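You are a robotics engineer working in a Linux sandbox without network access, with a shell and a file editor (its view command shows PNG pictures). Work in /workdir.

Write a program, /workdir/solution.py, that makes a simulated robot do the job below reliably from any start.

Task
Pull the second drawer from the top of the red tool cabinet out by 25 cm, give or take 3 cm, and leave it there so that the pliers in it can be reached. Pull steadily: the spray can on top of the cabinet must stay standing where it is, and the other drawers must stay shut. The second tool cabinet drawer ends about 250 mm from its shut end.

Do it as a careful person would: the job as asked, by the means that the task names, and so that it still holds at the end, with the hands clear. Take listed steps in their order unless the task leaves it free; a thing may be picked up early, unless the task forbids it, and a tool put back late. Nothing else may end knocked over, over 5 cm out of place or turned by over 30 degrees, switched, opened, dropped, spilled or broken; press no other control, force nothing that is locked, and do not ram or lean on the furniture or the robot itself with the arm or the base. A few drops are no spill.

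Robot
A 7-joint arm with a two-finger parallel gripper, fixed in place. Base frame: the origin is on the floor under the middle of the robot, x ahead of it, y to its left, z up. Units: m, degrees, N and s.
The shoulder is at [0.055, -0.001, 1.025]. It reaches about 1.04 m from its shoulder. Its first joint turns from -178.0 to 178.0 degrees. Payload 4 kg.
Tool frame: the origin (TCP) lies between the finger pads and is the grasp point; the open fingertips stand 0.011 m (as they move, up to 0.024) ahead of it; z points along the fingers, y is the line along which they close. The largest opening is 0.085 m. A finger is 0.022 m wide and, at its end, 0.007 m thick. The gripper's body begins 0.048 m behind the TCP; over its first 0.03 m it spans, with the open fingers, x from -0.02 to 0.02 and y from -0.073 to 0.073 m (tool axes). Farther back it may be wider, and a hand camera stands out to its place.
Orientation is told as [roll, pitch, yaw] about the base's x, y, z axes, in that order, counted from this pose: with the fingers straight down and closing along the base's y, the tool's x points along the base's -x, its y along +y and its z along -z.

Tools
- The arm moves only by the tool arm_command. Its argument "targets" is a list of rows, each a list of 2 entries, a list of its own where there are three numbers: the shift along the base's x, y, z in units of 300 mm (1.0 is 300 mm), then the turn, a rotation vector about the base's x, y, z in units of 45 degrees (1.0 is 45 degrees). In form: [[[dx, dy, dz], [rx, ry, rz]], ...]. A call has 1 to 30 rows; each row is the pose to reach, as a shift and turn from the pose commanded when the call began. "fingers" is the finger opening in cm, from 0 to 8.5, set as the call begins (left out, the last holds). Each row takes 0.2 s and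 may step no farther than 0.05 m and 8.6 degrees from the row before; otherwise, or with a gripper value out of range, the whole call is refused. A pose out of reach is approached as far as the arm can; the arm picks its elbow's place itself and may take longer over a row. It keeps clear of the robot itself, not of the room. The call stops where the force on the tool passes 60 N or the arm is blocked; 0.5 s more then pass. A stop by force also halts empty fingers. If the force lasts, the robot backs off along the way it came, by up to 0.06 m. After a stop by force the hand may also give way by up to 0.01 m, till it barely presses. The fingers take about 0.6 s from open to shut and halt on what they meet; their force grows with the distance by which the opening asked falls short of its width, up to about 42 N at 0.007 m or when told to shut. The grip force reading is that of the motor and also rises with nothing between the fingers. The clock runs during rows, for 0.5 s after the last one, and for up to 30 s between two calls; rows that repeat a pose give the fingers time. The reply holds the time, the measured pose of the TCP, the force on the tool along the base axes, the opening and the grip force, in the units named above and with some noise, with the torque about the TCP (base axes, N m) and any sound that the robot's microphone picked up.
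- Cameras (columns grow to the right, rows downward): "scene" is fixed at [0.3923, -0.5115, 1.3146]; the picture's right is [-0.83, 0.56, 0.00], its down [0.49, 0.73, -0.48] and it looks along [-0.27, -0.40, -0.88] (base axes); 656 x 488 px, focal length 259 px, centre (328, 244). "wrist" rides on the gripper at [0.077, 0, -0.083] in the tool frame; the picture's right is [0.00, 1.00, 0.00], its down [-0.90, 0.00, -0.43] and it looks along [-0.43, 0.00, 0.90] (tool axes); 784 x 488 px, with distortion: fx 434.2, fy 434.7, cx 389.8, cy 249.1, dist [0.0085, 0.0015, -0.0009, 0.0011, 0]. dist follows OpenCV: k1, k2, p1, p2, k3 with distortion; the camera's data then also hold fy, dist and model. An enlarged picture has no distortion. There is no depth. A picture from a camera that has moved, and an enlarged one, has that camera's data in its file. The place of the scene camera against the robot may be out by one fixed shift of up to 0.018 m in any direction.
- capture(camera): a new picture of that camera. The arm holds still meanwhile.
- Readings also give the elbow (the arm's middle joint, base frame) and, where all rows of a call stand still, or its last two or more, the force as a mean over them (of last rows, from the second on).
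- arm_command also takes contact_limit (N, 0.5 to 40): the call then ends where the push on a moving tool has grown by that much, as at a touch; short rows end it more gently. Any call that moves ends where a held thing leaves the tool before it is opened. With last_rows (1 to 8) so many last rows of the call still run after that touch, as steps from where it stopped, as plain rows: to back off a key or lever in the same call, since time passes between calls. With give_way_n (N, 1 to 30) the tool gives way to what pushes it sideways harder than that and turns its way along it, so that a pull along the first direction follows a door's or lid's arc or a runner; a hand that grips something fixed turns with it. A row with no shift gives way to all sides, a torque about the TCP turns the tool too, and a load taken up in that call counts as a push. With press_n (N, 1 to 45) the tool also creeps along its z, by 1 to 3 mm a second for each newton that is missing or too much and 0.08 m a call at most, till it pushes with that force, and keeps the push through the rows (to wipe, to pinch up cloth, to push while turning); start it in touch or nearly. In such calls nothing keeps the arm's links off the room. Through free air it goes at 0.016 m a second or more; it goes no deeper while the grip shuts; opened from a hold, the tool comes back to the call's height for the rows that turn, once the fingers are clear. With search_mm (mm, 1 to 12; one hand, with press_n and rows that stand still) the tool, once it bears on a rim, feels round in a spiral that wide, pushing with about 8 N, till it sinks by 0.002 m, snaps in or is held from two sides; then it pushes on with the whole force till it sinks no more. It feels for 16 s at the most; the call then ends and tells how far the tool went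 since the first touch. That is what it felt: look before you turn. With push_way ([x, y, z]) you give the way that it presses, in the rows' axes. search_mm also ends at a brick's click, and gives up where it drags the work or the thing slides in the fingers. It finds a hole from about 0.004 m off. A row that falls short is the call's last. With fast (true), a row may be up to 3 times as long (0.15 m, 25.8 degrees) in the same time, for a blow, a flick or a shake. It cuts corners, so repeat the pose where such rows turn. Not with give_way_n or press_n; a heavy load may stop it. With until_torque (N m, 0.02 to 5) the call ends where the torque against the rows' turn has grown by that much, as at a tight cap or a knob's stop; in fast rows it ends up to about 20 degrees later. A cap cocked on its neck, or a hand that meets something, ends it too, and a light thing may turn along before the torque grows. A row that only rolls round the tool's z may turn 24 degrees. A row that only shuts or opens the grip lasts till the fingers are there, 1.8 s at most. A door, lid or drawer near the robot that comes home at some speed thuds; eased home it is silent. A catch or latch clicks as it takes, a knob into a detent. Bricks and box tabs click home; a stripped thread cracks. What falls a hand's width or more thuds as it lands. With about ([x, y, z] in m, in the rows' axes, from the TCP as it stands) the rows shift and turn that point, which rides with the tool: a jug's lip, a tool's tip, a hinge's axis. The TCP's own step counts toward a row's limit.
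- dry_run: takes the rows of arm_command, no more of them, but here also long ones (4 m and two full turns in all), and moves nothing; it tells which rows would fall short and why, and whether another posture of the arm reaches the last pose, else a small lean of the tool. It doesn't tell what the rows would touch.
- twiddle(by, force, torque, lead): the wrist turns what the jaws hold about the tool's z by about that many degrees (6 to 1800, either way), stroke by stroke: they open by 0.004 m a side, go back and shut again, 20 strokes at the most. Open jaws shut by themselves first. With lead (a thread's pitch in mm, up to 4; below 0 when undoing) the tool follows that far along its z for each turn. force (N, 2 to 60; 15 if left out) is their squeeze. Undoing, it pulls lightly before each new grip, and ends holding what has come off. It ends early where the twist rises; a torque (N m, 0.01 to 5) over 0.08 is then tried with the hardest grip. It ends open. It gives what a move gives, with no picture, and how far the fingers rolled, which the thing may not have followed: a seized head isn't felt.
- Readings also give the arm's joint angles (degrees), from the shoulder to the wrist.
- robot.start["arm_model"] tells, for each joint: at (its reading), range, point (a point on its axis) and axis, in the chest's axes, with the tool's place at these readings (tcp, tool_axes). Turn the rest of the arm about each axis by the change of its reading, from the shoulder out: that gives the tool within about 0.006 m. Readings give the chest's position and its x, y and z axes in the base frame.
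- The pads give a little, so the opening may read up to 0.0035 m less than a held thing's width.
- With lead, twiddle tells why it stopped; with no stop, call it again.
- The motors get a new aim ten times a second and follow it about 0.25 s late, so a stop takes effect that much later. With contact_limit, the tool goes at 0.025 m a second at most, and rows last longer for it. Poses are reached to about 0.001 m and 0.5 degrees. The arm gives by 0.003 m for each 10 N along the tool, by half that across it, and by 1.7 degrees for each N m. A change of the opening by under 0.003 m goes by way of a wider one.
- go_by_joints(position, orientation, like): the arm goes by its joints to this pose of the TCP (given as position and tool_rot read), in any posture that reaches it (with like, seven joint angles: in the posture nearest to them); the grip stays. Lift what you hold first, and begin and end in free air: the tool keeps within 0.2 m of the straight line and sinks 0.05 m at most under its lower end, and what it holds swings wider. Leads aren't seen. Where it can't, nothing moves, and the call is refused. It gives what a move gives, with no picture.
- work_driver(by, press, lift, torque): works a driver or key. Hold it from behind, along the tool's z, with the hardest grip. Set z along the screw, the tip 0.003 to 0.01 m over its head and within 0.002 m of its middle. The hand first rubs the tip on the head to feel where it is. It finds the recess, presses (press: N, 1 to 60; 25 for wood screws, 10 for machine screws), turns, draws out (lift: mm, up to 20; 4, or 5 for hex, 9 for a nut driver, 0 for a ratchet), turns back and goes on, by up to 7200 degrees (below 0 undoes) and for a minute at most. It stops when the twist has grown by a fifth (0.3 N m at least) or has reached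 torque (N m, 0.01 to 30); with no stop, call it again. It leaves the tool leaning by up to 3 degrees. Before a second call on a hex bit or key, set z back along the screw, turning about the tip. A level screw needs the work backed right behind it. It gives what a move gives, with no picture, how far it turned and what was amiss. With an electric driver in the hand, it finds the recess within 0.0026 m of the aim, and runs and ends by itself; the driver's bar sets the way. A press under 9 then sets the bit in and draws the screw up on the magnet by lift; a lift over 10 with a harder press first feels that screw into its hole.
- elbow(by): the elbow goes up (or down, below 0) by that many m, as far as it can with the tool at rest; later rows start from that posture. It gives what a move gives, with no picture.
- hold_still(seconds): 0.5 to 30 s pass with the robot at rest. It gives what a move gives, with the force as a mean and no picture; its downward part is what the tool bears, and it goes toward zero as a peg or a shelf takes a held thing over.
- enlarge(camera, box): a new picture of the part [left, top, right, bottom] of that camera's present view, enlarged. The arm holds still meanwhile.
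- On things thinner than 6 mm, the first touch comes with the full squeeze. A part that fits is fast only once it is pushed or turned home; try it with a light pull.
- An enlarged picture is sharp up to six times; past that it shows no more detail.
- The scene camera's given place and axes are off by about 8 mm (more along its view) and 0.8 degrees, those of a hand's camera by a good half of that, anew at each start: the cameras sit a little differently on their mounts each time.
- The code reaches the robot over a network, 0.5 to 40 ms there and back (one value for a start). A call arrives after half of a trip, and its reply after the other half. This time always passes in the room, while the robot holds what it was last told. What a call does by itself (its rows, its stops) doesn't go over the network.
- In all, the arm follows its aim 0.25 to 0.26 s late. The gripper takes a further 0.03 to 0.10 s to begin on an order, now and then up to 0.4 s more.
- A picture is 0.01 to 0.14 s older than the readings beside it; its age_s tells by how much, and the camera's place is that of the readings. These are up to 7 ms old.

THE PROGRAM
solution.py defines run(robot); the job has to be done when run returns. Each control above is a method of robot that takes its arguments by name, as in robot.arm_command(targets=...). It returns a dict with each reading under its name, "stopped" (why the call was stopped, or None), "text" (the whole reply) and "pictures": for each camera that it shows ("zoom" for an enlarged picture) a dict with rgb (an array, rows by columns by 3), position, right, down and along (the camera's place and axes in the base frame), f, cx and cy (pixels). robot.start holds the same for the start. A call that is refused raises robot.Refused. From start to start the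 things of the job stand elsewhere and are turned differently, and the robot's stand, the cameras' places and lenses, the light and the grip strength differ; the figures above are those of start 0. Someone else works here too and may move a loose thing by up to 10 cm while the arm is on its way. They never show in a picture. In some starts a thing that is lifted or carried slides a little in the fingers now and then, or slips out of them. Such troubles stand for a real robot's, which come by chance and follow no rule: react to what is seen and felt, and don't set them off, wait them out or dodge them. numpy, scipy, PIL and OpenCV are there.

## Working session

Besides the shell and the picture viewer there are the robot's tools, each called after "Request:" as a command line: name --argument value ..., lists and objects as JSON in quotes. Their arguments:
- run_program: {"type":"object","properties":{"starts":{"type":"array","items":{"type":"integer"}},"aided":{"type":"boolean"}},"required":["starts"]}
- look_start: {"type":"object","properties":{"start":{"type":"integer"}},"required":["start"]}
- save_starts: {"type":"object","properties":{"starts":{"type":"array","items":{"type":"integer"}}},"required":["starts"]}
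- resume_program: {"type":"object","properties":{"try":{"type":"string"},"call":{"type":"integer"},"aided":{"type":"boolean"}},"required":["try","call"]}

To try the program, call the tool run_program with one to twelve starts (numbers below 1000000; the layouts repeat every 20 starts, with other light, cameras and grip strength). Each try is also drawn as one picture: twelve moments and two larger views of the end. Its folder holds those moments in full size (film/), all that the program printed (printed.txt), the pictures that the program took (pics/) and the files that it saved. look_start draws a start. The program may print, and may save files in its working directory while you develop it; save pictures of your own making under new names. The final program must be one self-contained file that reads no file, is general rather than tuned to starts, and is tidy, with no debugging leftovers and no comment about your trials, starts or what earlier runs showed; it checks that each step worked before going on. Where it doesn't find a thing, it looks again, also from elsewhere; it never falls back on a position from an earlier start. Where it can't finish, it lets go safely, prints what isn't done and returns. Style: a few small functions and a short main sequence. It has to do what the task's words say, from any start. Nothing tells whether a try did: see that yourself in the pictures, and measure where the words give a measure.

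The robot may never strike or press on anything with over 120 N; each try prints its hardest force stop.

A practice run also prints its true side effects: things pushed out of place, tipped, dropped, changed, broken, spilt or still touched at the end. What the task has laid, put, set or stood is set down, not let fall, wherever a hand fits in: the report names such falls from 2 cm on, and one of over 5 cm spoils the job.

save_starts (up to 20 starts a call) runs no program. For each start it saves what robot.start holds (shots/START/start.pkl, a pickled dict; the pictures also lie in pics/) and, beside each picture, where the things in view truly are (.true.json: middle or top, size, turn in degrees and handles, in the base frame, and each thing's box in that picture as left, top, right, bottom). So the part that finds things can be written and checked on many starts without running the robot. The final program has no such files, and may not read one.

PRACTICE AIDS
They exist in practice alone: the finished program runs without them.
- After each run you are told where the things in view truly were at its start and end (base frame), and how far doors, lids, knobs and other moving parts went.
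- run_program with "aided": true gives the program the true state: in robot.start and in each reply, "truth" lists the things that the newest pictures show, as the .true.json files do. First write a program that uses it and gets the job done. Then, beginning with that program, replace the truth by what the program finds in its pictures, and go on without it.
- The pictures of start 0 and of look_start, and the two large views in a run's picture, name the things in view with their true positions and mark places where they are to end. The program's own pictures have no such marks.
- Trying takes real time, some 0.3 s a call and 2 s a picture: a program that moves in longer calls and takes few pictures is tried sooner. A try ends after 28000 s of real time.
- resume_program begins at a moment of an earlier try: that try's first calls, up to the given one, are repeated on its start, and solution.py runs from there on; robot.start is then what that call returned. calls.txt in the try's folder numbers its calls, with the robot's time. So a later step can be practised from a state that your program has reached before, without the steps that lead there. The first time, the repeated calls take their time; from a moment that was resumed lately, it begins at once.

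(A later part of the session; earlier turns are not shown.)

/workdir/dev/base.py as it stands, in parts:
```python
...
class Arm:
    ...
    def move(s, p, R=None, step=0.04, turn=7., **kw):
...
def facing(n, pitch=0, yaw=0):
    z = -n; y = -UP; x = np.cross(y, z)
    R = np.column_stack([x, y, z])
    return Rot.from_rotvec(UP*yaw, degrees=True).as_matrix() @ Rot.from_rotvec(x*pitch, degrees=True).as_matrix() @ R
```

Request:
run_program --starts '[11]' --aided true

```text
start 11: the program ran to its end; ended at 15 s after 15 calls; force stops 0; side effects: none; picture: runs/003_start11/film.png
truly, at the start (base frame, m): second tool cabinet drawer middle [0.333, -0.828, 0.779], slid to 0.0 (shut 0.0, open 0.375); spray can middle [0.216, -0.959, 1.049], turned 111.0 degrees
truly, at the end (base frame, m): second tool cabinet drawer middle [0.333, -0.828, 0.779], slid to 0.0 (shut 0.0, open 0.375); spray can middle [0.216, -0.959, 1.049], turned 111.0 degrees; top tool cabinet drawer middle [0.333, -0.828, 0.872], slid to 0.0 (shut 0.0, open 0.375); third tool cabinet drawer middle [0.333, -0.828, 0.685], slid to 0.0 (shut 0.0, open 0.375); fourth tool cabinet drawer middle [0.333, -0.828, 0.592], slid to 0.0 (shut 0.0, open 0.375); lid middle [0.216, -0.959, 1.133], turned 111.0 degrees
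truly, parts that move: second tool cabinet drawer slides from 0 (shut) to 375 (open) mm: 0 at the start, 0 to 0 on the way, 0 at the end; top tool cabinet drawer slides from 0 (shut) to 375 (open) mm: 0 at the start, 0 to 0 on the way, 0 at the end; third tool cabinet drawer slides from 0 (shut) to 375 (open) mm: 0 at the start, 0 to 0 on the way, 0 at the end; fourth tool cabinet drawer slides from 0 (shut) to 375 (open) mm: 0 at the start, 0 to 0 on the way, 0 at the end
 [0.0, 0.0, 1.0]]
taken
c t: 7.8
position: [0.1492, -0.6417, 0.8186]
tool_rot: [-90.1, -0.1, 45.0]
wrist_force: [-0.1, 0.3, 0.2]
moment: [0.03, 0.0, 0.01]
grip_width: 0.0852
gripper_force: 0.0
joint angles: [-123.5, 79.6, -23.8, 97.6, -105.9, 66.6, 92.7]
elbow: [-0.1738, -0.3434, 1.1041]
joints allow a turn about the tool's z of: [270.0, -120.0]
chest position: [-0.0001, -0.0002, 1.0248]
chest axes: [[1.0, 0.0001, 0.0], [-0.0001, 1.0, 0.0], [0.0, 0.0, 1.0]]
taken
d t: 9.5
position: [0.2894, -0.4991, 0.8185]
tool_rot: [-90.0, -0.1, 74.9]
wrist_force: [0.3, -0.5, 0.5]
moment: [-0.01, -0.01, 0.04]
grip_width: 0.0852
gripper_force: 0.0
joint angles: [-114.7, 78.7, -21.2, 101.1, -84.0, 69.4, 86.9]
elbow: [-0.1154, -0.372, 1.1091]
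joints allow a turn about the tool's z of: [260.0, -90.0]
chest position: [-0.0001, -0.0002, 1.0248]
chest axes: [[1.0, 0.0, 0.0], [0.0, 1.0, 0.0], [0.0, 0.0, 1.0]]
taken
e t: 10.5
position: [0.291, -0.4987, 0.7579]
tool_rot: [-90.2, -0.1, 75.0]
wrist_force: [0.0, -0.2, -0.3]
moment: [0.01, 0.01, 0.03]
grip_width: 0.0852
gripper_force: 0.0
joint angles: [-113.5, 86.7, -19.4, 94.7, -82.6, 70.8, 88.7]
elbow: [-0.1115, -0.3844, 1.0515]
joints allow a turn about the tool's z of: [260.0, -90.0]
chest position: [-0.0001, -0.0002, 1.0248]
chest axes: [[1.0, 0.0, 0.0], [0.0, 1.0, 0.0], [0.0, 0.0, 1.0]]
taken
f t: 13.9
position: [-0.0274, -0.7908, 0.817]
tool_rot: [-89.8, -0.2, 55.6]
wrist_force: [0.3, 0.1, 0.8]
moment: [-0.01, -0.02, -0.03]
grip_width: 0.0852
gripper_force: 0.0
joint angles: [-119.4, 105.4, -11.3, 2.9, -80.1, 84.7, 18.1]
elbow: [-0.143, -0.3498, 0.9152]
out of reach, approached as far as the arm can: row 12 (row 12: joint 4 at its end (1 is at the shoulder); short by 0.02 m and 1.0 degrees)
joints allow a turn about the tool's z of: [190.0, -150.0]
chest position: [-0.0001, -0.0002, 1.0248]
chest axes: [[1.0, 0.0, 0.0], [0.0, 1.0, 0.0], [0.0, 0.0, 1.0]]
taken
g t: 15.0
position: [-0.0264, -0.7901, 0.8075]
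tool_rot: [-89.8, -0.1, 55.4]
wrist_force: [0.4, -0.3, -0.6]
moment: [0.02, 0.01, 0.02]
grip_width: 0.0852
gripper_force: 0.1
joint angles: [-119.3, 106.5, -11.4, 1.9, -80.1, 84.5, 18.3]
elbow: [-0.1394, -0.3493, 0.905]
out of reach, approached as far as the arm can: row 1 (row 1: joint 4 at its end (1 is at the shoulder); short by 0.022 m and 0.0 degrees)
joints allow a turn about the tool's z of: [190.0, -150.0]
chest position: [-0.0001, -0.0002, 1.0248]
chest axes: [[1.0, 0.0, 0.0], [0.0, 1.0, 0.0], [0.0, 0.0, 1.0]]
taken
```

```bash
cd /workdir; ls -R runs/003_start11; head -c 3000 runs/003_start11/printed.txt; cat runs/003_start11/calls.txt | cut -c1-200
```

```text
runs/003_start11:
calls.txt
film
film.png
pics
printed.txt
shots_explore.pkl
solution.py

runs/003_start11/film:
00_0s.png
01_0s.png
02_6s.png
03_6s.png
04_6s.png
05_14s.png
06_14s.png
07_15s.png
08_15s.png
09_15s.png
10_15s.png
11_15s.png

runs/003_start11/pics:
000_scene.json
000_scene.png
000_wrist.json
000_wrist.png
002_wrist.json
002_wrist.png
005_wrist.json
005_wrist.png
007_wrist.json
007_wrist.png
009_wrist.json
009_wrist.png
011_wrist.json
011_wrist.png
014_wrist.json
014_wrist.png
016_wrist.json
016_wrist.png
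017_scene.json
017_scene.png
[{'name': 'second tool cabinet drawer', 'centre': [0.333, -0.828, 0.779], 'handles': [[0.218, -0.713, 0.819]], 'moves': 'slides', 'axis': [-0.71, 0.71, 0.0], 'now': 0.0, 'shut_open': [0.0, 0.375]}, {'name': 'spray can', 'centre': [0.216, -0.959, 1.049], 'size': [0.066, 0.066, 0.179], 'yaw': 111.0, 'tilt': 0, 'foot_top_z': [0.96, 1.139]}]
u [-0.70710678 -0.70710678  0.        ]
dict_keys(['stopped', 'text', 't', 'position', 'tool_rot', 'wrist_force', 'moment', 'grip_width', 'gripper_force', 'joint angles', 'elbow', "joints allow a turn about the tool's z of", 'chest position', 'chest axes', 'truth', 'pictures']) dict_keys([])
a t: 4.5
position: [0.021, -0.515, 0.9893]
tool_rot: [-90.1, -0.1, 44.9]
wrist_force: [-0.3, -0.1, 0.2]
moment: [0.0, 0.0, 0.01]
grip_width: 0.0852
gripper_force: 0.0
joint angles: [-143.0, 51.9, -16.7, 116.8, -89.7, 76.8, 77.6]
elbow: [-0.2067, -0.1926, 1.2863]
joints allow a turn about the tool's z of: [250.0, -90.0]
chest position: [-0.0001, -0.0002, 1.0248]
chest axes: [[1.0, 0.0, 0.0], [0.0, 1.0, 0.0], [0.0, 0.0, 1.0]]
taken
b t: 6.1
position: [0.0207, -0.5165, 0.8197]
tool_rot: [-90.3, -0.1, 45.0]
wrist_force: [0.1, 0.3, -0.1]
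moment: [0.0, 0.0, 0.0]
grip_width: 0.0852
gripper_force: 0.0
joint angles: [-141.4, 76.8, -13.6, 106.9, -87.5, 76.9, 92.6]
elbow: [-0.2652, -0.2512, 1.1213]
joints allow a turn about the tool's z of: [260.0, -80.0]
chest position: [-0.0001, -0.0002, 1.0248]
chest axes: [[1.0, 0.0, 0.0], [0.0, 1.0, 0.0], [0.0, 0.0, 1.0]]
taken
c t: 7.8
position: [0.1492, -0.6417, 0.8186]
tool_rot: [-90.1, -0.1, 45.0]
wrist_force: [-0.1, 0.3, 0.2]
moment: [0.03, 0.0, 0.01]
grip_width: 0.0852
gripper_force: 0.0
joint angles: [-123.5, 79.6, -23.8, 97.6, -105.9, 66.6, 92.7]
elbow: [-0.1738, -0.3434, 1.1041]
joints allow a turn about the tool's z of: [270.0, -120.0]
chest position: [-0.0001, -0.0002, 1.0248]
chest axes: [[1.0, 0.0001, 0.0], [-0.0001, 1.0, 0.0], [0.0, 0.0, 1.0]]
taken
d t: 9.5
position: [0.2894, -0.4991, 0.8185]
tool_rot: [-90.0, -0.1, 74.9]
wrist_force: [0.3, -0.5, 0.5]
moment: [-0.01, -0.01, 0.04]
grip_width: 0.0852
gripper_force: 0.0
joint angles: [-114.7, 78.7, -21.2, 101.1, -84.0, 69.4, 86.9]
elbow: [-0.1154, -0.372, 1.1091]
joints allow a turn about the tool's z of: [260.0, -90.0]
chest position: [-0.0001, -0.0002, 1.0248]
chest axes: [[1.0, 0.0, 0.0], [0.0, 1.0, 0.0], [0.0, 0.0, 1.0]]
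taken
e t: 10.5
position: [0.291, -0.4987, 0.7579]
tool_rot: [-90.2, -0.1, 75.0]
wrist_force: [0.0, -0.2, -0.3]
moment: [0.01, 0.01, 0.03]
grip_width: 0.0852
gripper_force: 0.0
joint angles: [-113.5, 86.7, -19.4, 94.7, -82.6, 70.8, 88.7]
elbow: [-0.1115, -0.3844, 1.0515]
joints allow a turn about the tool's z of: [260.0, -90.0]
chest position: [-0.0001, -0.0002, 1.0248]
chest axes: [[1.0, 0.0, 0.0], [0.0, 1.0, 0.0], [0.0, 0.0, 1.0]]
taken
f t: 13.9
position: [-0.0274, -0.7908, 0.817]
tool_rot: [-89.8, -0.2, 55.6]
wrist_force: [0.3, 0.1, 0.8]
moment: [-0.01, -0.02, -0.03]
grip_width: 0.0852
gripper_force: 0.0
joint a1 4.5 s arm_command
2 4.5 s capture
3 6.1 s arm_command
4 6.1 s capture
5 7.8 s arm_command
6 7.8 s capture
7 9.5 s arm_command
8 9.6 s capture
9 10.5 s arm_command
10 10.5 s capture
11 13.9 s arm_command
12 13.9 s capture
13 15.0 s arm_command
14 15.0 s capture
15 15.0 s capture
```

View /workdir/runs/003_start11/film.png

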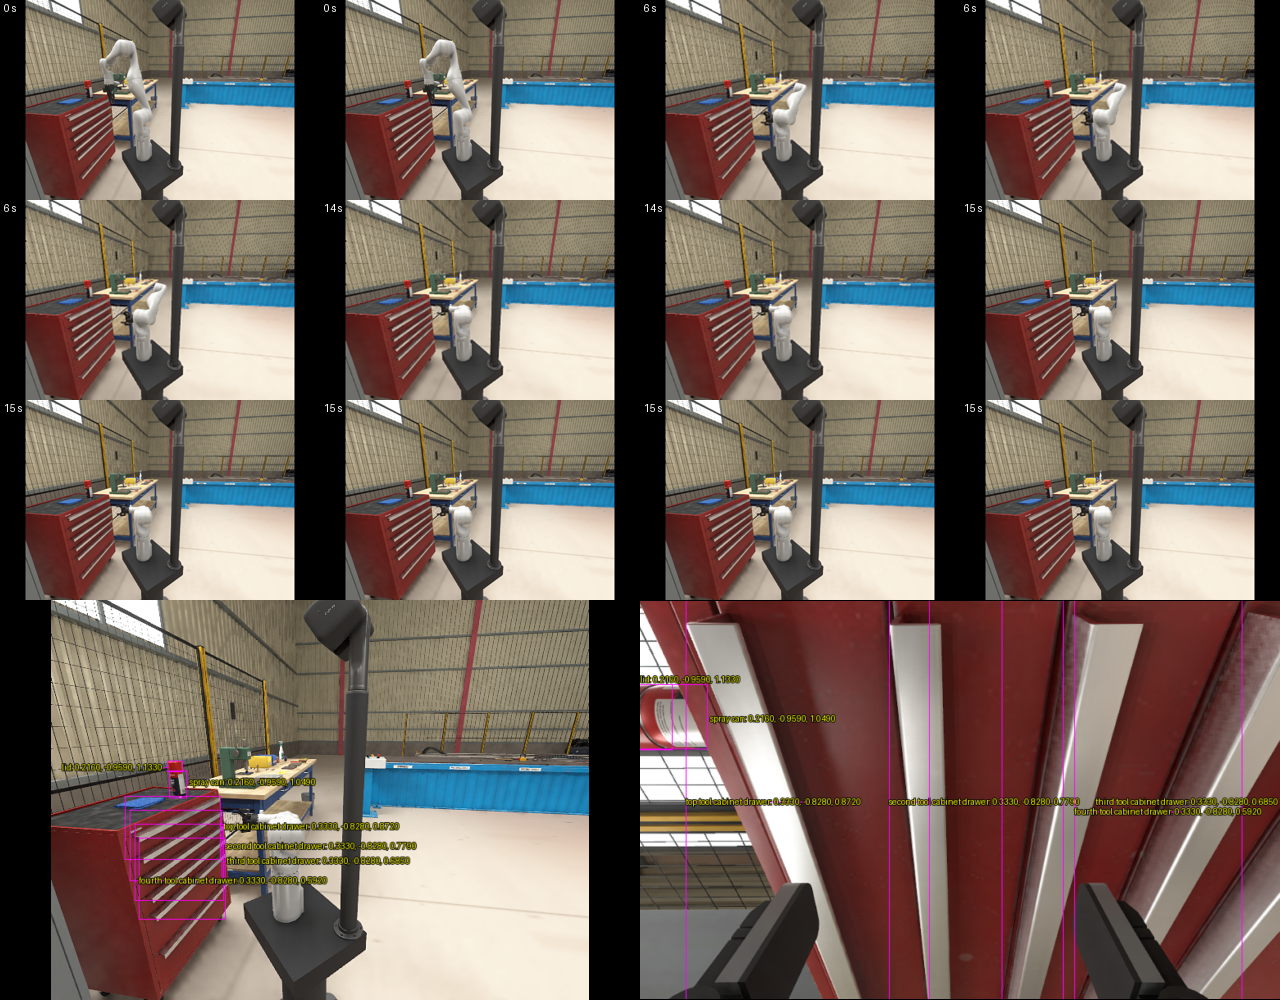

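```bash
cd /workdir; python3 -c "
from PIL import Image
fs=['002','005','007','009','011','014']
im=Image.new('RGB',(488*3,784*2))
for i,f in enumerate(fs):
    im.paste(Image.open(f'runs/003_start11/pics/{f}_wrist.png').rotate(-90,expand=True),((i%3)*488,(i//3)*784))
im.save('pics/explore.png')
"
```

```text
(no output)
```

View /workdir/pics/explore.png

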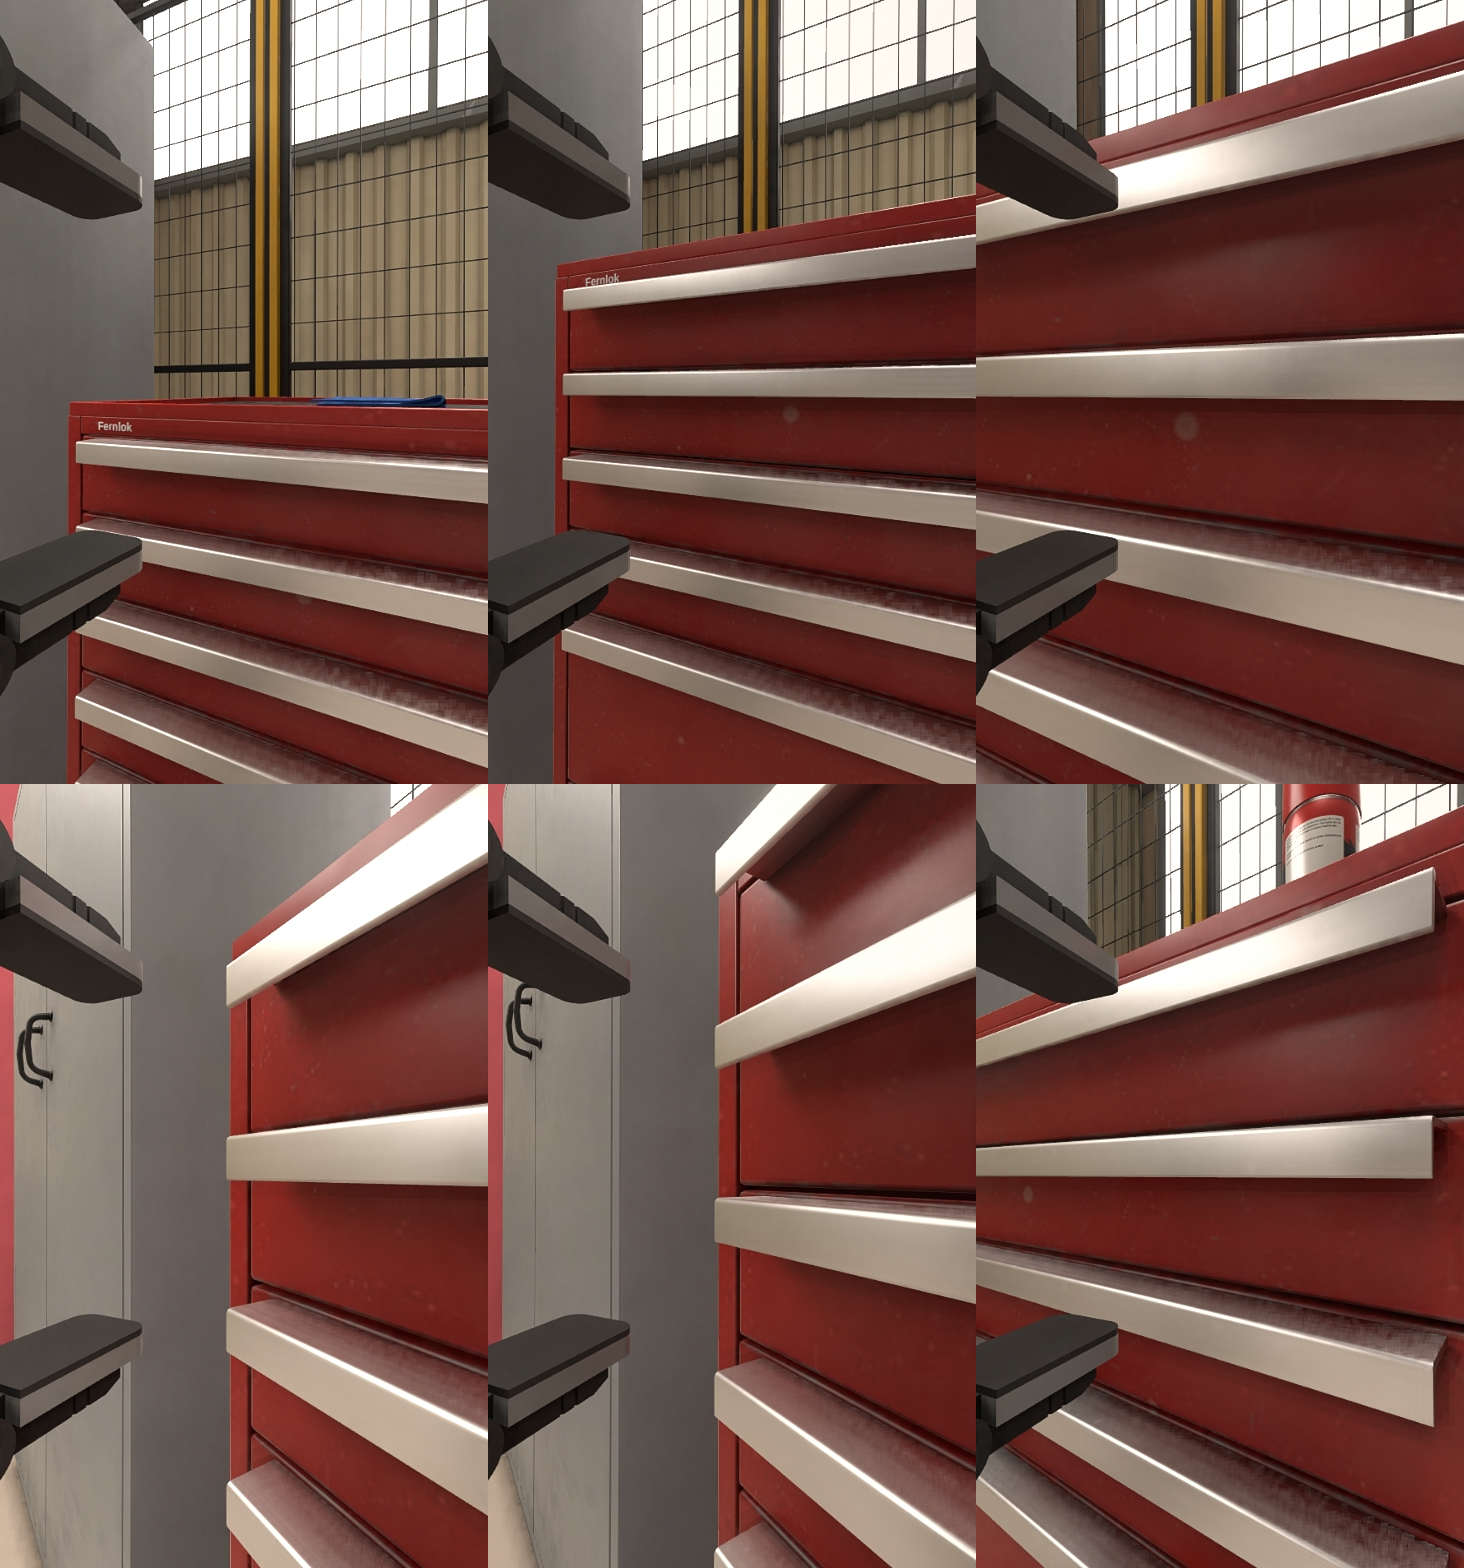

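```bash
cd /workdir; cat > dev/geo.py <<'EOF'
import numpy as np, cv2
UP = np.array([0., 0., 1.])
def project(pic, P):
    d = P - pic['position']
    z = d @ pic['along']; zz = np.where(z > 1e-3, z, 1e-3)
    x = d @ pic['right'] / zz; y = d @ pic['down'] / zz
    k1, k2, p1, p2, k3 = pic.get('dist', np.zeros(5))
    r2 = x*x + y*y; g = 1 + k1*r2 + k2*r2**2 + k3*r2**3
    xd = x*g + 2*p1*x*y + p2*(r2 + 2*x*x); yd = y*g + p1*(r2 + 2*y*y) + 2*p2*x*y
    return pic['f']*xd + pic['cx'], pic.get('fy', pic['f'])*yd + pic['cy']
def rectify(pic, o, u, us, zs):
    P = o*[1,1,0] + us[None,:,None]*u + zs[:,None,None]*UP
    a, b = project(pic, P)
    return cv2.remap(pic['rgb'], a.astype('f'), b.astype('f'), cv2.INTER_LINEAR)
EOF
cat > dev/m1.py <<'EOF'
import pickle, sys; sys.path.insert(0,'dev')
from geo import *
shots = pickle.load(open('runs/003_start11/shots_explore.pkl','rb'))
h=np.array([0.218,-0.713,0.819]); n=np.array([-1,1,0])/2**.5; u=np.cross(UP,n)
us=np.arange(-0.4,0.4,0.001); zs=np.arange(1.05,0.45,-0.001)
out=[]
for name,pic,_ in shots[:6]:
    im=rectify(pic,h+n*0.003,u,us,zs).copy()
    for z in np.arange(0.5,1.05,0.05):
        y=int(round((1.05-z)*1000)); cv2.line(im,(0,y),(30,y),(0,255,0)); cv2.putText(im,f'{z:.2f}',(32,y+4),0,0.4,(0,255,0))
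    cv2.circle(im,(400,int(1050-819)),3,(0,255,0))
    out.append(im)
im=np.vstack([np.hstack(out[0:2]),np.hstack(out[2:4]),np.hstack(out[4:6])])
cv2.imwrite('pics/rect.png',im[...,::-1])
EOF
python3 dev/m1.py
```

```text
(no output)
```

View /workdir/pics/rect.png

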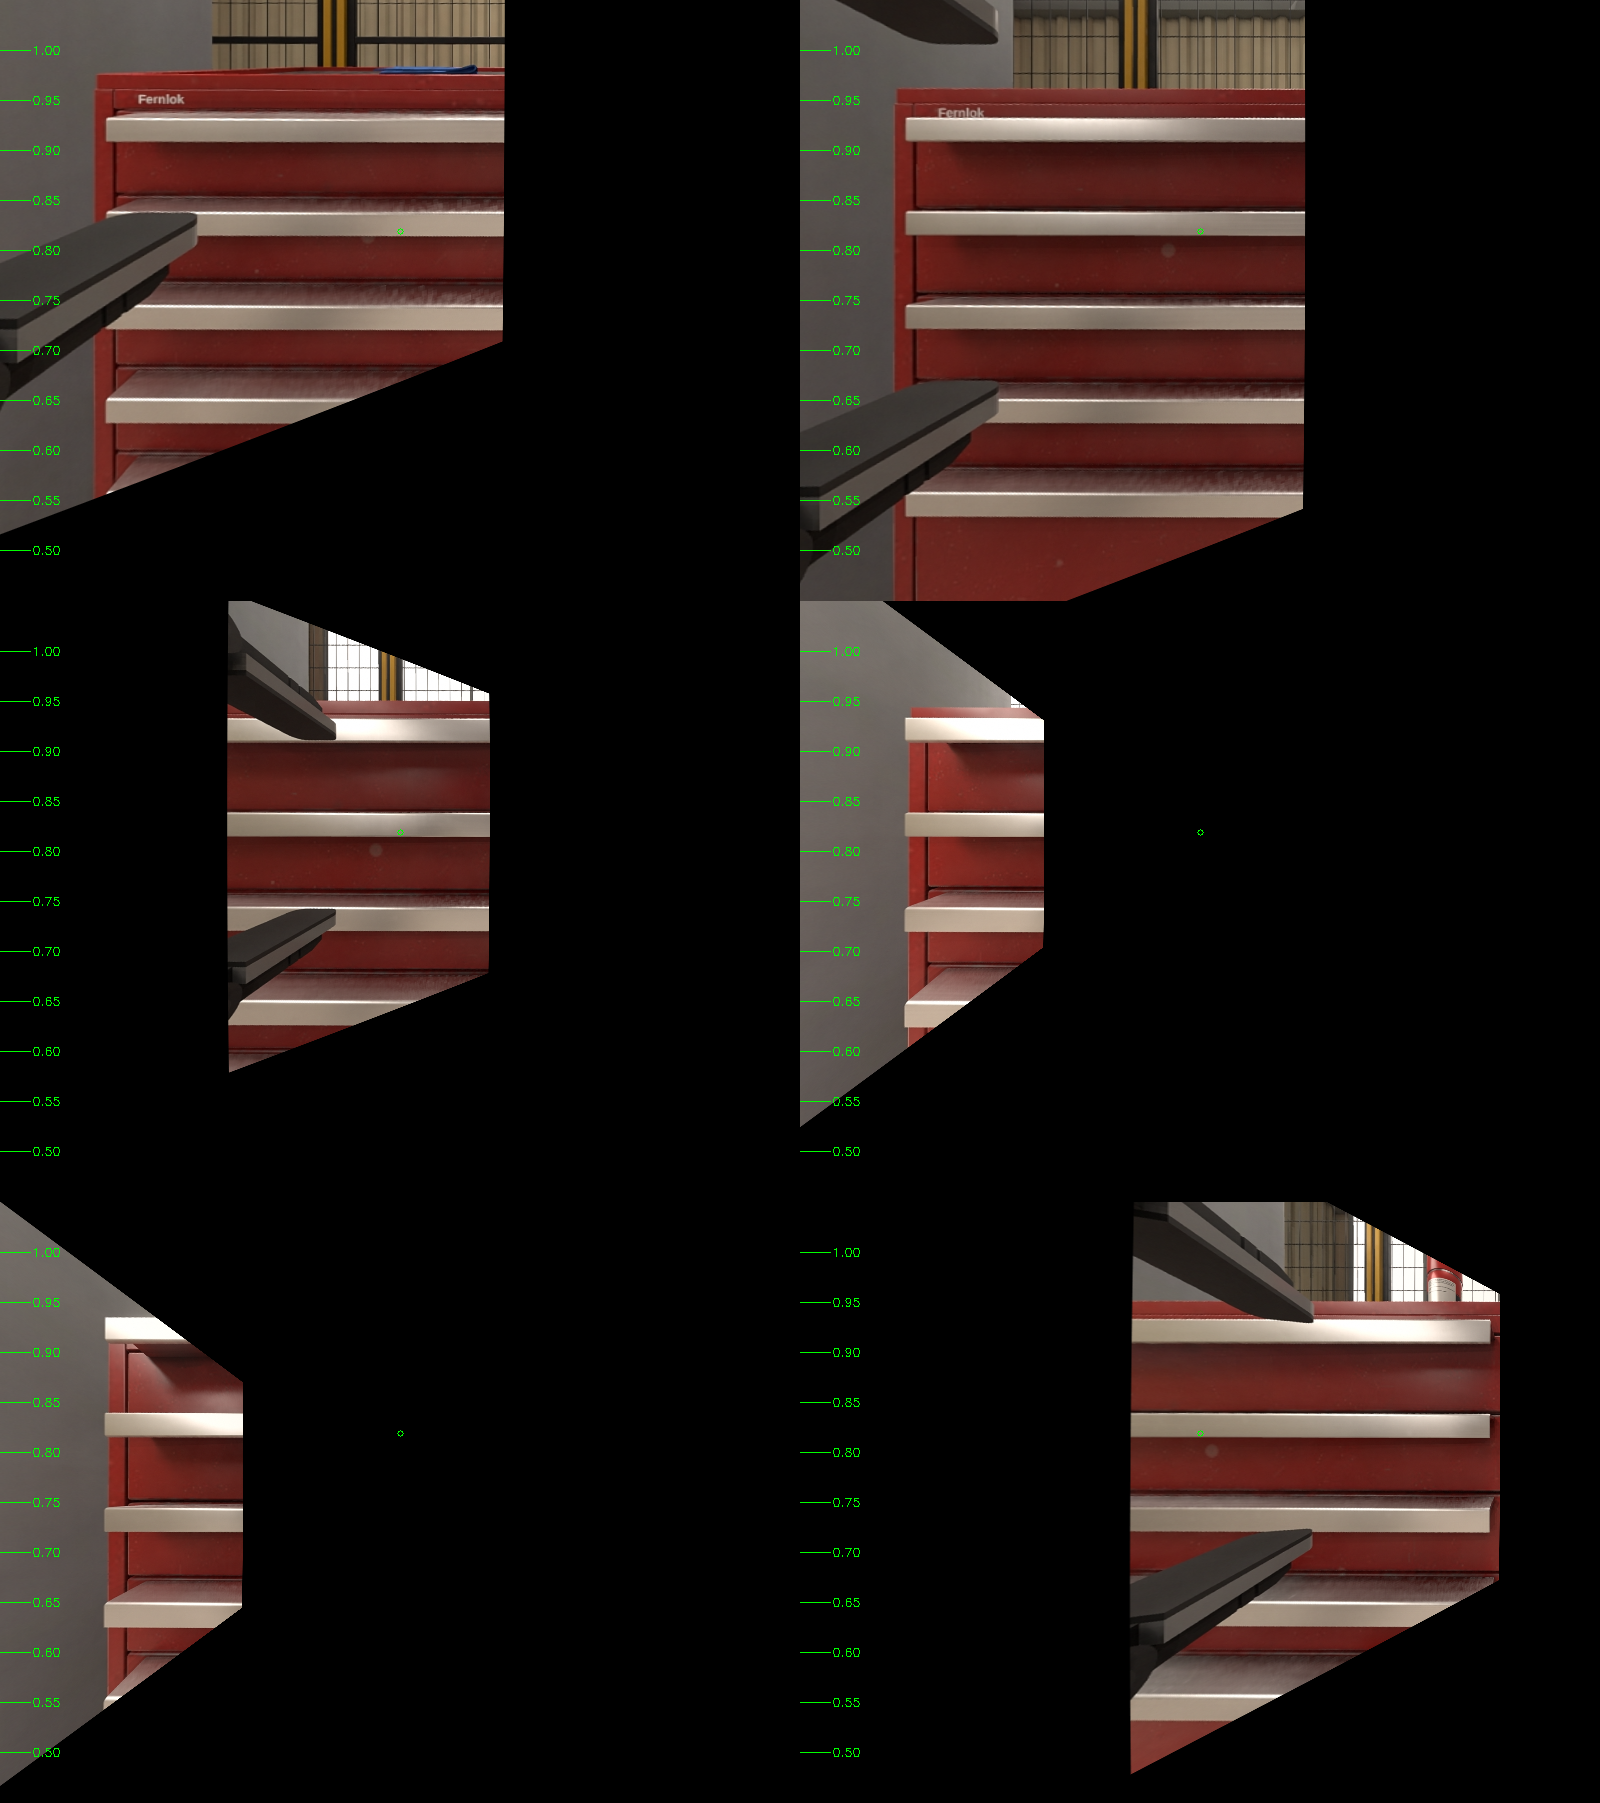

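```bash
cd /workdir; cat dev/base.py > solution.py; cat >> solution.py <<'EOF'
def run(robot):
    arm = Arm(robot)
    d = [t for t in robot.start['truth'] if 'drawer' in t['name']][0]
    h = np.array(d['handles'][0]); n = np.array(d['axis']); n /= np.linalg.norm(n)
    u = np.cross(UP, n)
    B = np.array([n, u, UP])
    def log(name):
        r = arm.last
        now = [t.get('now') for t in r['truth'] if 'second' in t['name']]
        print(name, r['t'], (B @ (np.array(r['position']) - h)).round(4), r['tool_rot'], 'F', (B @ r['wrist_force']).round(1), 'M', (B @ r['moment']).round(2), r['grip_width'], r['gripper_force'], r['stopped'], r['joint angles'], now, {k: v for k, v in r.items() if 'sound' in k or 'heard' in k})
    arm.move(h + n*0.28 + UP*0.17, facing(n)); log('a')
    arm.move(h + n*0.06 + UP*0.007, fingers=0); log('b')
    arm.move(h + n*0.0 + UP*0.007, step=0.003, contact_limit=4); log('touch lip')
    arm.move(h + n*0.06 + UP*0.007); log('b')
    arm.move(h + n*0.06 - UP*0.04); log('b')
    arm.move(h + n*0.01 - UP*0.04); log('b')
    arm.move(h - n*0.04 - UP*0.04, step=0.003, contact_limit=4); log('touch face')
    arm.move(h + n*0.06 - UP*0.04); log('b')
    arm.move(h + n*0.06 + UP*0.007, fingers=5.0); log('b')
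    arm.move(h - n*0.005 + UP*0.007, step=0.004, contact_limit=5); log('in')
    robot.capture(camera='wrist')
    arm.last = robot.arm_command(targets=[[[0,0,0],[0,0,0]]]*2, fingers=0); log('shut'); print(arm.last['text'])
    robot.capture(camera='wrist')
    for k in range(10):
        arm.move(arm.p + n*0.003, step=0.002); log('pull')
    for k in range(11):
        arm.move(arm.p + n*0.02, step=0.005); log('pull')
    print(arm.last['text'])
    robot.capture(camera='wrist')
    arm.last = robot.arm_command(targets=[[[0,0,0],[0,0,0]]]*2, fingers=5); log('open')
    arm.move(arm.p + n*0.06, step=0.01); log('back')
    robot.capture(camera='wrist')
    arm.move(arm.p + UP*0.15, step=0.02); log('up')
    robot.capture(camera='wrist')
    robot.capture(camera='scene')
    arm.last = robot.hold_still(seconds=5); log('end')
EOF
```

```text
(no output)
```

Request:
run_program --starts '[11]' --aided true

```text
start 11: the program ran to its end; ended at 57 s after 42 calls; force stops 0; side effects: none; picture: runs/004_start11/film.png
truly, at the start (base frame, m): second tool cabinet drawer middle [0.333, -0.828, 0.779], slid to 0.0 (shut 0.0, open 0.375); spray can middle [0.216, -0.959, 1.049], turned 111.0 degrees
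truly, at the end (base frame, m): second tool cabinet drawer middle [0.158, -0.653, 0.779], slid to 0.2472 (shut 0.0, open 0.375); spray can middle [0.216, -0.959, 1.049], turned 111.0 degrees; pliers middle [0.206, -0.741, 0.766], turned -102.0 degrees
truly, parts that move: second tool cabinet drawer slides from 0 (shut) to 375 (open) mm: 0 at the start, 0 to 247.2 on the way, 247.2 at the end; top tool cabinet drawer slides from 0 (shut) to 375 (open) mm: 0 at the start, 0 to 0 on the way, 0 at the end; third tool cabinet drawer slides from 0 (shut) to 375 (open) mm: 0 at the start, 0 to 0 on the way, 0 at the end; fourth tool cabinet drawer slides from 0 (shut) to 375 (open) mm: 0 at the start, 0 to 0 on the way, 0 at the end; fifth tool cabinet drawer slides from 0 (shut) to 375 (open) mm: 0 at the start, 0 to 0 on the way, 0 at the end
, 44.9] F [-4.  -0.1 -7.5] M [-0.02  0.53 -0.14] 0.0231 32.7 None [-121.5, 78.3, -20.0, 97.8, -107.2, 70.7, 91.6] [0.1075] {}
pull 37.2 [1.214e-01 1.000e-04 3.700e-03] [-90.7, 0.0, 44.9] F [-4.3  0.5 -7.4] M [ 0.08  0.46 -0.27] 0.0231 32.7 None [-123.3, 78.0, -19.0, 99.5, -105.7, 72.0, 92.0] [0.1264] {}
pull 38.6 [0.1408 0.0002 0.0037] [-90.7, 0.0, 45.0] F [-3.5 -0.2 -6.9] M [-0.01  0.33 -0.28] 0.0231 33.3 None [-125.6, 77.9, -18.7, 100.9, -103.5, 72.6, 92.5] [0.1458] {}
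pull 39.9 [1.609e-01 1.000e-04 3.700e-03] [-90.7, 0.0, 45.1] F [-4.5 -0.6 -9.6] M [ 0.01  0.57 -0.46] 0.0231 32.4 None [-127.5, 77.5, -17.5, 102.3, -101.6, 73.9, 92.6] [0.166] {}
pull 41.2 [0.1817 0.     0.0038] [-90.8, 0.0, 45.1] F [-4.1  0.6 -8.7] M [ 0.07  0.51 -0.33] 0.0231 32.5 None [-129.4, 77.2, -16.2, 103.5, -99.5, 75.3, 92.8] [0.1867] {}
pull 42.5 [2.015e-01 1.000e-04 3.700e-03] [-90.8, 0.0, 45.1] F [-3.7  1.1 -7.3] M [-0.38  0.58  0.35] 0.0231 33.0 None [-131.3, 77.0, -14.9, 104.6, -97.6, 76.6, 93.0] [0.2065] {}
pull 43.9 [2.22e-01 1.00e-04 3.80e-03] [-90.8, 0.0, 45.1] F [-2.1 -1.3 -7.9] M [ 0.03  0.33 -0.12] 0.0231 32.5 None [-133.2, 76.7, -13.5, 105.5, -95.4, 77.8, 93.0] [0.2273] {}
pull 45.2 [2.419e-01 2.000e-04 3.500e-03] [-90.7, 0.0, 45.1] F [-4.  -1.8 -8.5] M [0.01 0.52 0.06] 0.0231 32.7 None [-135.1, 76.4, -12.2, 106.2, -93.3, 79.0, 93.0] [0.2472] {}
t: 45.2
position: [0.0468, -0.5421, 0.8225]
tool_rot: [-90.7, 0.0, 45.1]
wrist_force: [4.1, -1.6, -8.5]
moment: [-0.37, -0.36, 0.06]
grip_width: 0.0231
gripper_force: 32.7
joint angles: [-135.1, 76.4, -12.2, 106.2, -93.3, 79.0, 93.0]
elbow: [-0.23, -0.2833, 1.1276]
joints allow a turn about the tool's z of: [260.0, -80.0]
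chest position: [0.0, -0.0005, 1.0248]
chest axes: [[1.0, 0.0, -0.0001], [0.0, 1.0, 0.0003], [0.0001, -0.0003, 1.0]]
open 47.6 [2.419e-01 2.000e-04 3.600e-03] [-90.9, 0.0, 45.1] F [-0.2  0.1  0.2] M [ 0.01 -0.01  0.01] 0.0502 0.0 None [-135.1, 76.6, -12.2, 106.1, -93.3, 79.2, 93.0] [0.2472] {}
back 49.5 [ 3.032e-01 -1.000e-04  6.700e-03] [-89.9, 0.1, 45.1] F [0.4 0.1 0.2] M [ 0.02  0.04 -0.02] 0.0502 0.1 None [-140.6, 74.7, -7.7, 108.0, -86.7, 82.3, 92.2] [0.2472] {}
up 51.7 [ 0.3041 -0.0006  0.1566] [-89.9, 0.1, 45.2] F [ 0.4 -0.6 -0.6] M [ 0.01 -0.01 -0.04] 0.0502 0.0 None [-141.6, 52.6, -9.6, 116.6, -87.6, 82.6, 78.7] [0.2472] {}
end 57.2 [ 3.043e-01 -3.000e-04  1.562e-01] [-90.0, 0.1, 45.1] F [ 0.4  1.6 -0.2] M [ 0.01 -0.   -0.02] 0.0502 0.1 None [-141.7, 52.8, -9.6, 116.6, -87.6, 82.6, 78.8] [0.2472] {}
```

```bash
cd /workdir; cut -c1-260 runs/004_start11/printed.txt | head -90; ls runs/004_start11/pics
```

```text
a 4.4 [ 0.28   -0.0004  0.1702] [-90.1, 0.1, 44.9] F [0.3 0.3 0.4] M [ 0.   -0.01  0.  ] 0.0852 0.0 None [-143.0, 51.8, -16.6, 116.7, -89.6, 76.9, 77.7] [0.0] {}
b 6.3 [ 0.0593 -0.0011  0.0065] [-90.4, 0.2, 45.2] F [ 0.1  0.5 -0.1] M [ 0.01 -0.02  0.03] 0.0001 24.1 None [-118.1, 78.9, -23.0, 93.9, -109.8, 66.5, 90.6] [0.0] {}
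STOP t: 9.5
position: [0.1998, -0.694, 0.8257]
tool_rot: [-90.2, 0.2, 45.1]
wrist_force: [-0.1, 0.9, 0.3]
moment: [-0.03, 0.02, 0.01]
grip_width: 0.0001
gripper_force: 23.7
joint angles: [-114.7, 79.4, -23.8, 90.1, -112.2, 64.3, 89.1]
elbow: [-0.1186, -0.3743, 1.1086]
joints allow a turn about the tool's z of: [270.0, -140.0]
chest position: [-0.0001, -0.0002, 1.0248]
chest axes: [[1.0, 0.0, 0.0], [0.0, 1.0, 0.0], [0.0, 0.0, 1.0]]
stopped in row 14: the force on the tool changed by as much as was asked; the commanded pose now lies on the row's line, as far along as the tool got
touch lip 9.5 [ 0.0263 -0.0006  0.0067] [-90.2, 0.2, 45.1] F [ 0.7 -0.6  0.3] M [0.04 0.01 0.01] 0.0001 23.7 stopped in row 14: the force on the tool changed by as much as was asked; the commanded pose now lies on the row's line, as far along as the tool got [
b 10.2 [0.0583 0.0004 0.0077] [-90.2, 0.3, 45.0] F [-0.3  0.  -0.2] M [ 0.02  0.01 -0.03] 0.0001 24.0 None [-117.6, 78.4, -22.4, 93.9, -110.4, 66.7, 90.3] [-0.0] {}
b 11.2 [ 0.0582 -0.0016 -0.0406] [-90.3, 0.2, 45.1] F [ 0.2 -0.2 -0.4] M [-0.02 -0.02 -0.01] 0.0001 24.3 None [-116.6, 84.6, -20.9, 89.3, -109.3, 68.6, 91.3] [-0.0] {}
b 12.1 [ 0.0079 -0.0008 -0.041 ] [-90.2, 0.2, 45.1] F [ 0.4  0.2 -0.1] M [ 0.01 -0.01  0.04] 0.0001 24.2 None [-112.2, 85.8, -23.3, 83.2, -111.9, 64.6, 89.1] [-0.0] {}
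STOP t: 14.2
position: [0.2234, -0.7186, 0.779]
tool_rot: [-90.2, 0.2, 45.1]
wrist_force: [0.2, 0.4, 0.8]
moment: [0.0, 0.02, -0.02]
grip_width: 0.0001
gripper_force: 23.9
joint angles: [-110.7, 86.1, -23.7, 81.1, -112.7, 63.4, 88.0]
elbow: [-0.0926, -0.39, 1.0551]
joints allow a turn about the tool's z of: [270.0, -140.0]
chest position: [-0.0001, -0.0002, 1.0248]
chest axes: [[1.0, 0.0, 0.0], [0.0, 1.0, 0.0], [0.0, 0.0, 1.0]]
stopped in row 8: the force on the tool changed by as much as was asked; the commanded pose now lies on the row's line, as far along as the tool got
touch face 14.2 [-0.0078  0.0001 -0.04  ] [-90.2, 0.2, 45.1] F [ 0.1 -0.4  0.8] M [ 0.01 -0.01 -0.02] 0.0001 23.9 stopped in row 8: the force on the tool changed by as much as was asked; the commanded pose now lies on the row's line, as far along as the tool g
b 15.1 [ 0.0614  0.0007 -0.0399] [-90.1, 0.2, 45.0] F [-0.   0.1  0. ] M [-0.01 -0.01  0.04] 0.0001 23.6 None [-116.9, 84.3, -20.7, 89.7, -109.2, 68.6, 91.2] [-0.0] {}
b 16.0 [0.061  0.0004 0.0064] [-90.1, 0.2, 45.0] F [0.3 0.3 0.1] M [-0.01  0.01 -0.04] 0.0497 0.1 None [-117.3, 78.3, -21.4, 94.1, -110.6, 67.6, 90.0] [-0.0] {}
in 20.0 [-0.0052 -0.0001  0.0066] [-90.2, 0.2, 45.0] F [-0.6 -0.1  0.9] M [-0.01  0.01  0.01] 0.0497 0.0 None [-111.3, 80.0, -23.9, 86.0, -114.3, 62.7, 87.3] [-0.0] {}
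shut 21.3 [-0.0049  0.0003  0.0036] [-90.7, 0.0, 45.0] F [-0.8  1.1 -3.6] M [-0.11  0.35 -0.43] 0.0231 33.2 None [-111.3, 80.7, -24.0, 85.6, -114.1, 63.3, 87.4] [0.0] {}
t: 21.3
position: [0.2213, -0.7167, 0.8226]
tool_rot: [-90.7, 0.0, 45.0]
wrist_force: [-0.2, -1.3, -3.6]
mean force: [-0.08, -0.97, -1.15]
moment: [-0.17, -0.33, -0.43]
grip_width: 0.0231
gripper_force: 33.2
joint angles: [-111.3, 80.7, -24.0, 85.6, -114.1, 63.3, 87.4]
elbow: [-0.0956, -0.3822, 1.0949]
joints allow a turn about the tool's z of: [270.0, -140.0]
chest position: [0.0, -0.0004, 1.0248]
chest axes: [[1.0, 0.0, -0.0001], [0.0, 1.0, 0.0002], [0.0001, -0.0002, 1.0]]
pull 22.3 [-0.0048  0.0003  0.0036] [-90.8, 0.0, 45.0] F [-4.2  2.6 -6.5] M [ 0.35  0.55 -0.11] 0.0231 33.3 None [-111.3, 80.8, -24.0, 85.6, -114.1, 63.5, 87.4] [0.0002] {}
pull 23.2 [-0.003   0.0003  0.0038] [-90.8, 0.0, 45.0] F [-8.4  4.7 -6.7] M [0.07 0.4  0.45] 0.0231 32.7 None [-111.5, 80.7, -23.9, 85.9, -114.1, 63.7, 87.6] [0.002] {}
pull 24.1 [-0.0005  0.0001  0.0037] [-90.8, 0.0, 45.0] F [-9.   4.5 -7.2] M [ 0.36  0.52 -0.15] 0.0231 32.8 None [-111.7, 80.7, -23.8, 86.2, -113.9, 63.9, 87.7] [0.0044] {}
pull 25.1 [0.0035 0.0001 0.0036] [-90.8, 0.0, 45.0] F [-8.3  1.8 -6.1] M [-0.05  0.46 -0.49] 0.0231 32.7 None [-112.1, 80.5, -23.7, 86.8, -113.7, 64.2, 87.9] [0.0086] {}
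pull 26.0 [ 0.0066 -0.0001  0.0036] [-90.8, 0.0, 45.0] F [-8.4  1.5 -7.4] M [ 0.26  0.52 -0.06] 0.0231 32.8 None [-112.3, 80.4, -23.5, 87.2, -113.6, 64.4, 88.0] [0.0117] {}
pull 26.9 [0.0107 0.0001 0.0035] [-90.8, 0.0, 45.0] F [-6.1  2.  -6.9] M [0.04 0.47 0.04] 0.0231 33.0 None [-112.7, 80.3, -23.4, 87.8, -113.4, 64.7, 88.2] [0.0159] {}
pull 27.9 [0.0138 0.0001 0.0036] [-90.7, 0.0, 45.0] F [-4.1  1.8 -7.2] M [ 0.17  0.51 -0.24] 0.0231 32.8 None [-113.0, 80.2, -23.3, 88.1, -113.3, 64.9, 88.3] [0.0186] {}
pull 28.8 [0.0172 0.0001 0.0036] [-90.7, 0.0, 45.0] F [-3.7  3.5 -8.1] M [-0.11  0.45  0.26] 0.0231 32.6 None [-113.3, 80.1, -23.1, 88.6, -113.2, 65.1, 88.5] [0.0222] {}
pull 29.7 [0.0197 0.0001 0.0036] [-90.7, 0.0, 45.0] F [-4.2  3.1 -7. ] M [0.08 0.52 0.06] 0.0231 32.5 None [-113.5, 80.0, -23.0, 88.9, -113.1, 65.3, 88.6] [0.0246] {}
pull 30.6 [ 0.0228 -0.      0.0037] [-90.7, 0.0, 45.0] F [-4.4  2.3 -8. ] M [ 0.35  0.53 -0.11] 0.0231 32.2 None [-113.8, 79.9, -22.9, 89.3, -112.9, 65.6, 88.7] [0.0278] {}
pull 31.9 [0.0419 0.     0.0036] [-90.8, 0.0, 45.0] F [-3.7  0.8 -7.5] M [-0.27  0.58  0.11] 0.0231 33.1 None [-116.0, 79.7, -22.9, 91.6, -111.4, 66.4, 89.8] [0.047] {}
pull 33.3 [0.0624 0.     0.0037] [-90.8, 0.0, 44.9] F [-4.2  1.8 -5.9] M [-0.05  0.32  0.21] 0.0231 32.4 None [-117.9, 79.2, -22.0, 93.8, -110.1, 67.9, 90.5] [0.0674] {}
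pull 34.6 [ 0.0831 -0.0002  0.0037] [-90.7, 0.0, 45.0] F [-3.8  0.4 -8.4] M [-0.21  0.52  0.12] 0.0231 32.7 None [-119.7, 78.7, -21.0, 96.0, -108.7, 69.4, 91.1] [0.088] {}
pull 35.9 [1.024e-01 1.000e-04 3.800e-03] [-90.7, 0.0, 44.9] F [-4.  -0.1 -7.5] M [-0.02  0.53 -0.14] 0.0231 32.7 None [-121.5, 78.3, -20.0, 97.8, -107.2, 70.7, 91.6] [0.1075] {}
pull 37.2 [1.214e-01 1.000e-04 3.700e-03] [-90.7, 0.0, 44.9] F [-4.3  0.5 -7.4] M [ 0.08  0.46 -0.27] 0.0231 32.7 None [-123.3, 78.0, -19.0, 99.5, -105.7, 72.0, 92.0] [0.1264] {}
pull 38.6 [0.1408 0.0002 0.0037] [-90.7, 0.0, 45.0] F [-3.5 -0.2 -6.9] M [-0.01  0.33 -0.28] 0.0231 33.3 None [-125.6, 77.9, -18.7, 100.9, -103.5, 72.6, 92.5] [0.1458] {}
pull 39.9 [1.609e-01 1.000e-04 3.700e-03] [-90.7, 0.0, 45.1] F [-4.5 -0.6 -9.6] M [ 0.01  0.57 -0.46] 0.0231 32.4 None [-127.5, 77.5, -17.5, 102.3, -101.6, 73.9, 92.6] [0.166] {}
pull 41.2 [0.1817 0.     0.0038] [-90.8, 0.0, 45.1] F [-4.1  0.6 -8.7] M [ 0.07  0.51 -0.33] 0.0231 32.5 None [-129.4, 77.2, -16.2, 103.5, -99.5, 75.3, 92.8] [0.1867] {}
pull 42.5 [2.015e-01 1.000e-04 3.700e-03] [-90.8, 0.0, 45.1] F [-3.7  1.1 -7.3] M [-0.38  0.58  0.35] 0.0231 33.0 None [-131.3, 77.0, -14.9, 104.6, -97.6, 76.6, 93.0] [0.2065] {}
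pull 43.9 [2.22e-01 1.00e-04 3.80e-03] [-90.8, 0.0, 45.1] F [-2.1 -1.3 -7.9] M [ 0.03  0.33 -0.12] 0.0231 32.5 None [-133.2, 76.7, -13.5, 105.5, -95.4, 77.8, 93.0] [0.2273] {}
pull 45.2 [2.419e-01 2.000e-04 3.500e-03] [-90.7, 0.0, 45.1] F [-4.  -1.8 -8.5] M [0.01 0.52 0.06] 0.0231 32.7 None [-135.1, 76.4, -12.2, 106.2, -93.3, 79.0, 93.0] [0.2472] {}
t: 45.2
position: [0.0468, -0.5421, 0.8225]
tool_rot: [-90.7, 0.0, 45.1]
wrist_force: [4.1, -1.6, -8.5]
moment: [-0.37, -0.36, 0.06]
grip_width: 0.0231
gripper_force: 32.7
joint angles: [-135.1, 76.4, -12.2, 106.2, -93.3, 79.0, 93.0]
elbow: [-0.23, -0.2833, 1.1276]
joints allow a turn about the tool's z of: [260.0, -80.0]
chest position: [0.0, -0.0005, 1.0248]
chest axes: [[1.0, 0.0, -0.0001], [0.0, 1.0, 0.0003], [0.0001, -0.0003, 1.0]]
open 47.6 [2.419e-01 2.000e-04 3.600e-03] [-90.9, 0.0, 45.1] F [-0.2  0.1  0.2] M [ 0.01 -0.01  0.01] 0.0502 0.0 None [-135.1, 76.6, -12.2, 106.1, -93.3, 79.2, 93.0] [0.2472] {}
back 49.5 [ 3.032e-01 -1.000e-04  6.700e-03] [-89.9, 0.1, 45.1] F [0.4 0.1 0.2] M [ 0.02  0.04 -0.02] 0.0502 0.1 None [-140.6, 74.7, -7.7, 108.0, -86.7, 82.3, 92.2] [0.2472] {}
up 51.7 [ 0.3041 -0.0006  0.1566] [-89.9, 0.1, 45.2] F [ 0.4 -0.6 -0.6] M [ 0.01 -0.01 -0.04] 0.0502 0.0 None [-141.6, 52.6, -9.6, 116.6, -87.6, 82.6, 78.7] [0.2472] {}
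end 57.2 [ 3.043e-01 -3.000e-04  1.562e-01] [-90.0, 0.1, 45.1] F [ 0.4  1.6 -0.2] M [ 0.01 -0.   -0.02] 0.0502 0.1 None [-141.7, 52.8, -9.6, 116.6, -87.6, 82.6, 78.8] [0.2472] {}
000_scene.json
000_scene.png
000_wrist.json
000_wrist.png
014_wrist.json
014_wrist.png
016_wrist.json
016_wrist.png
042_wrist.json
042_wrist.png
046_wrist.json
046_wrist.png
048_wrist.json
048_wrist.png
049_scene.json
049_scene.png
```

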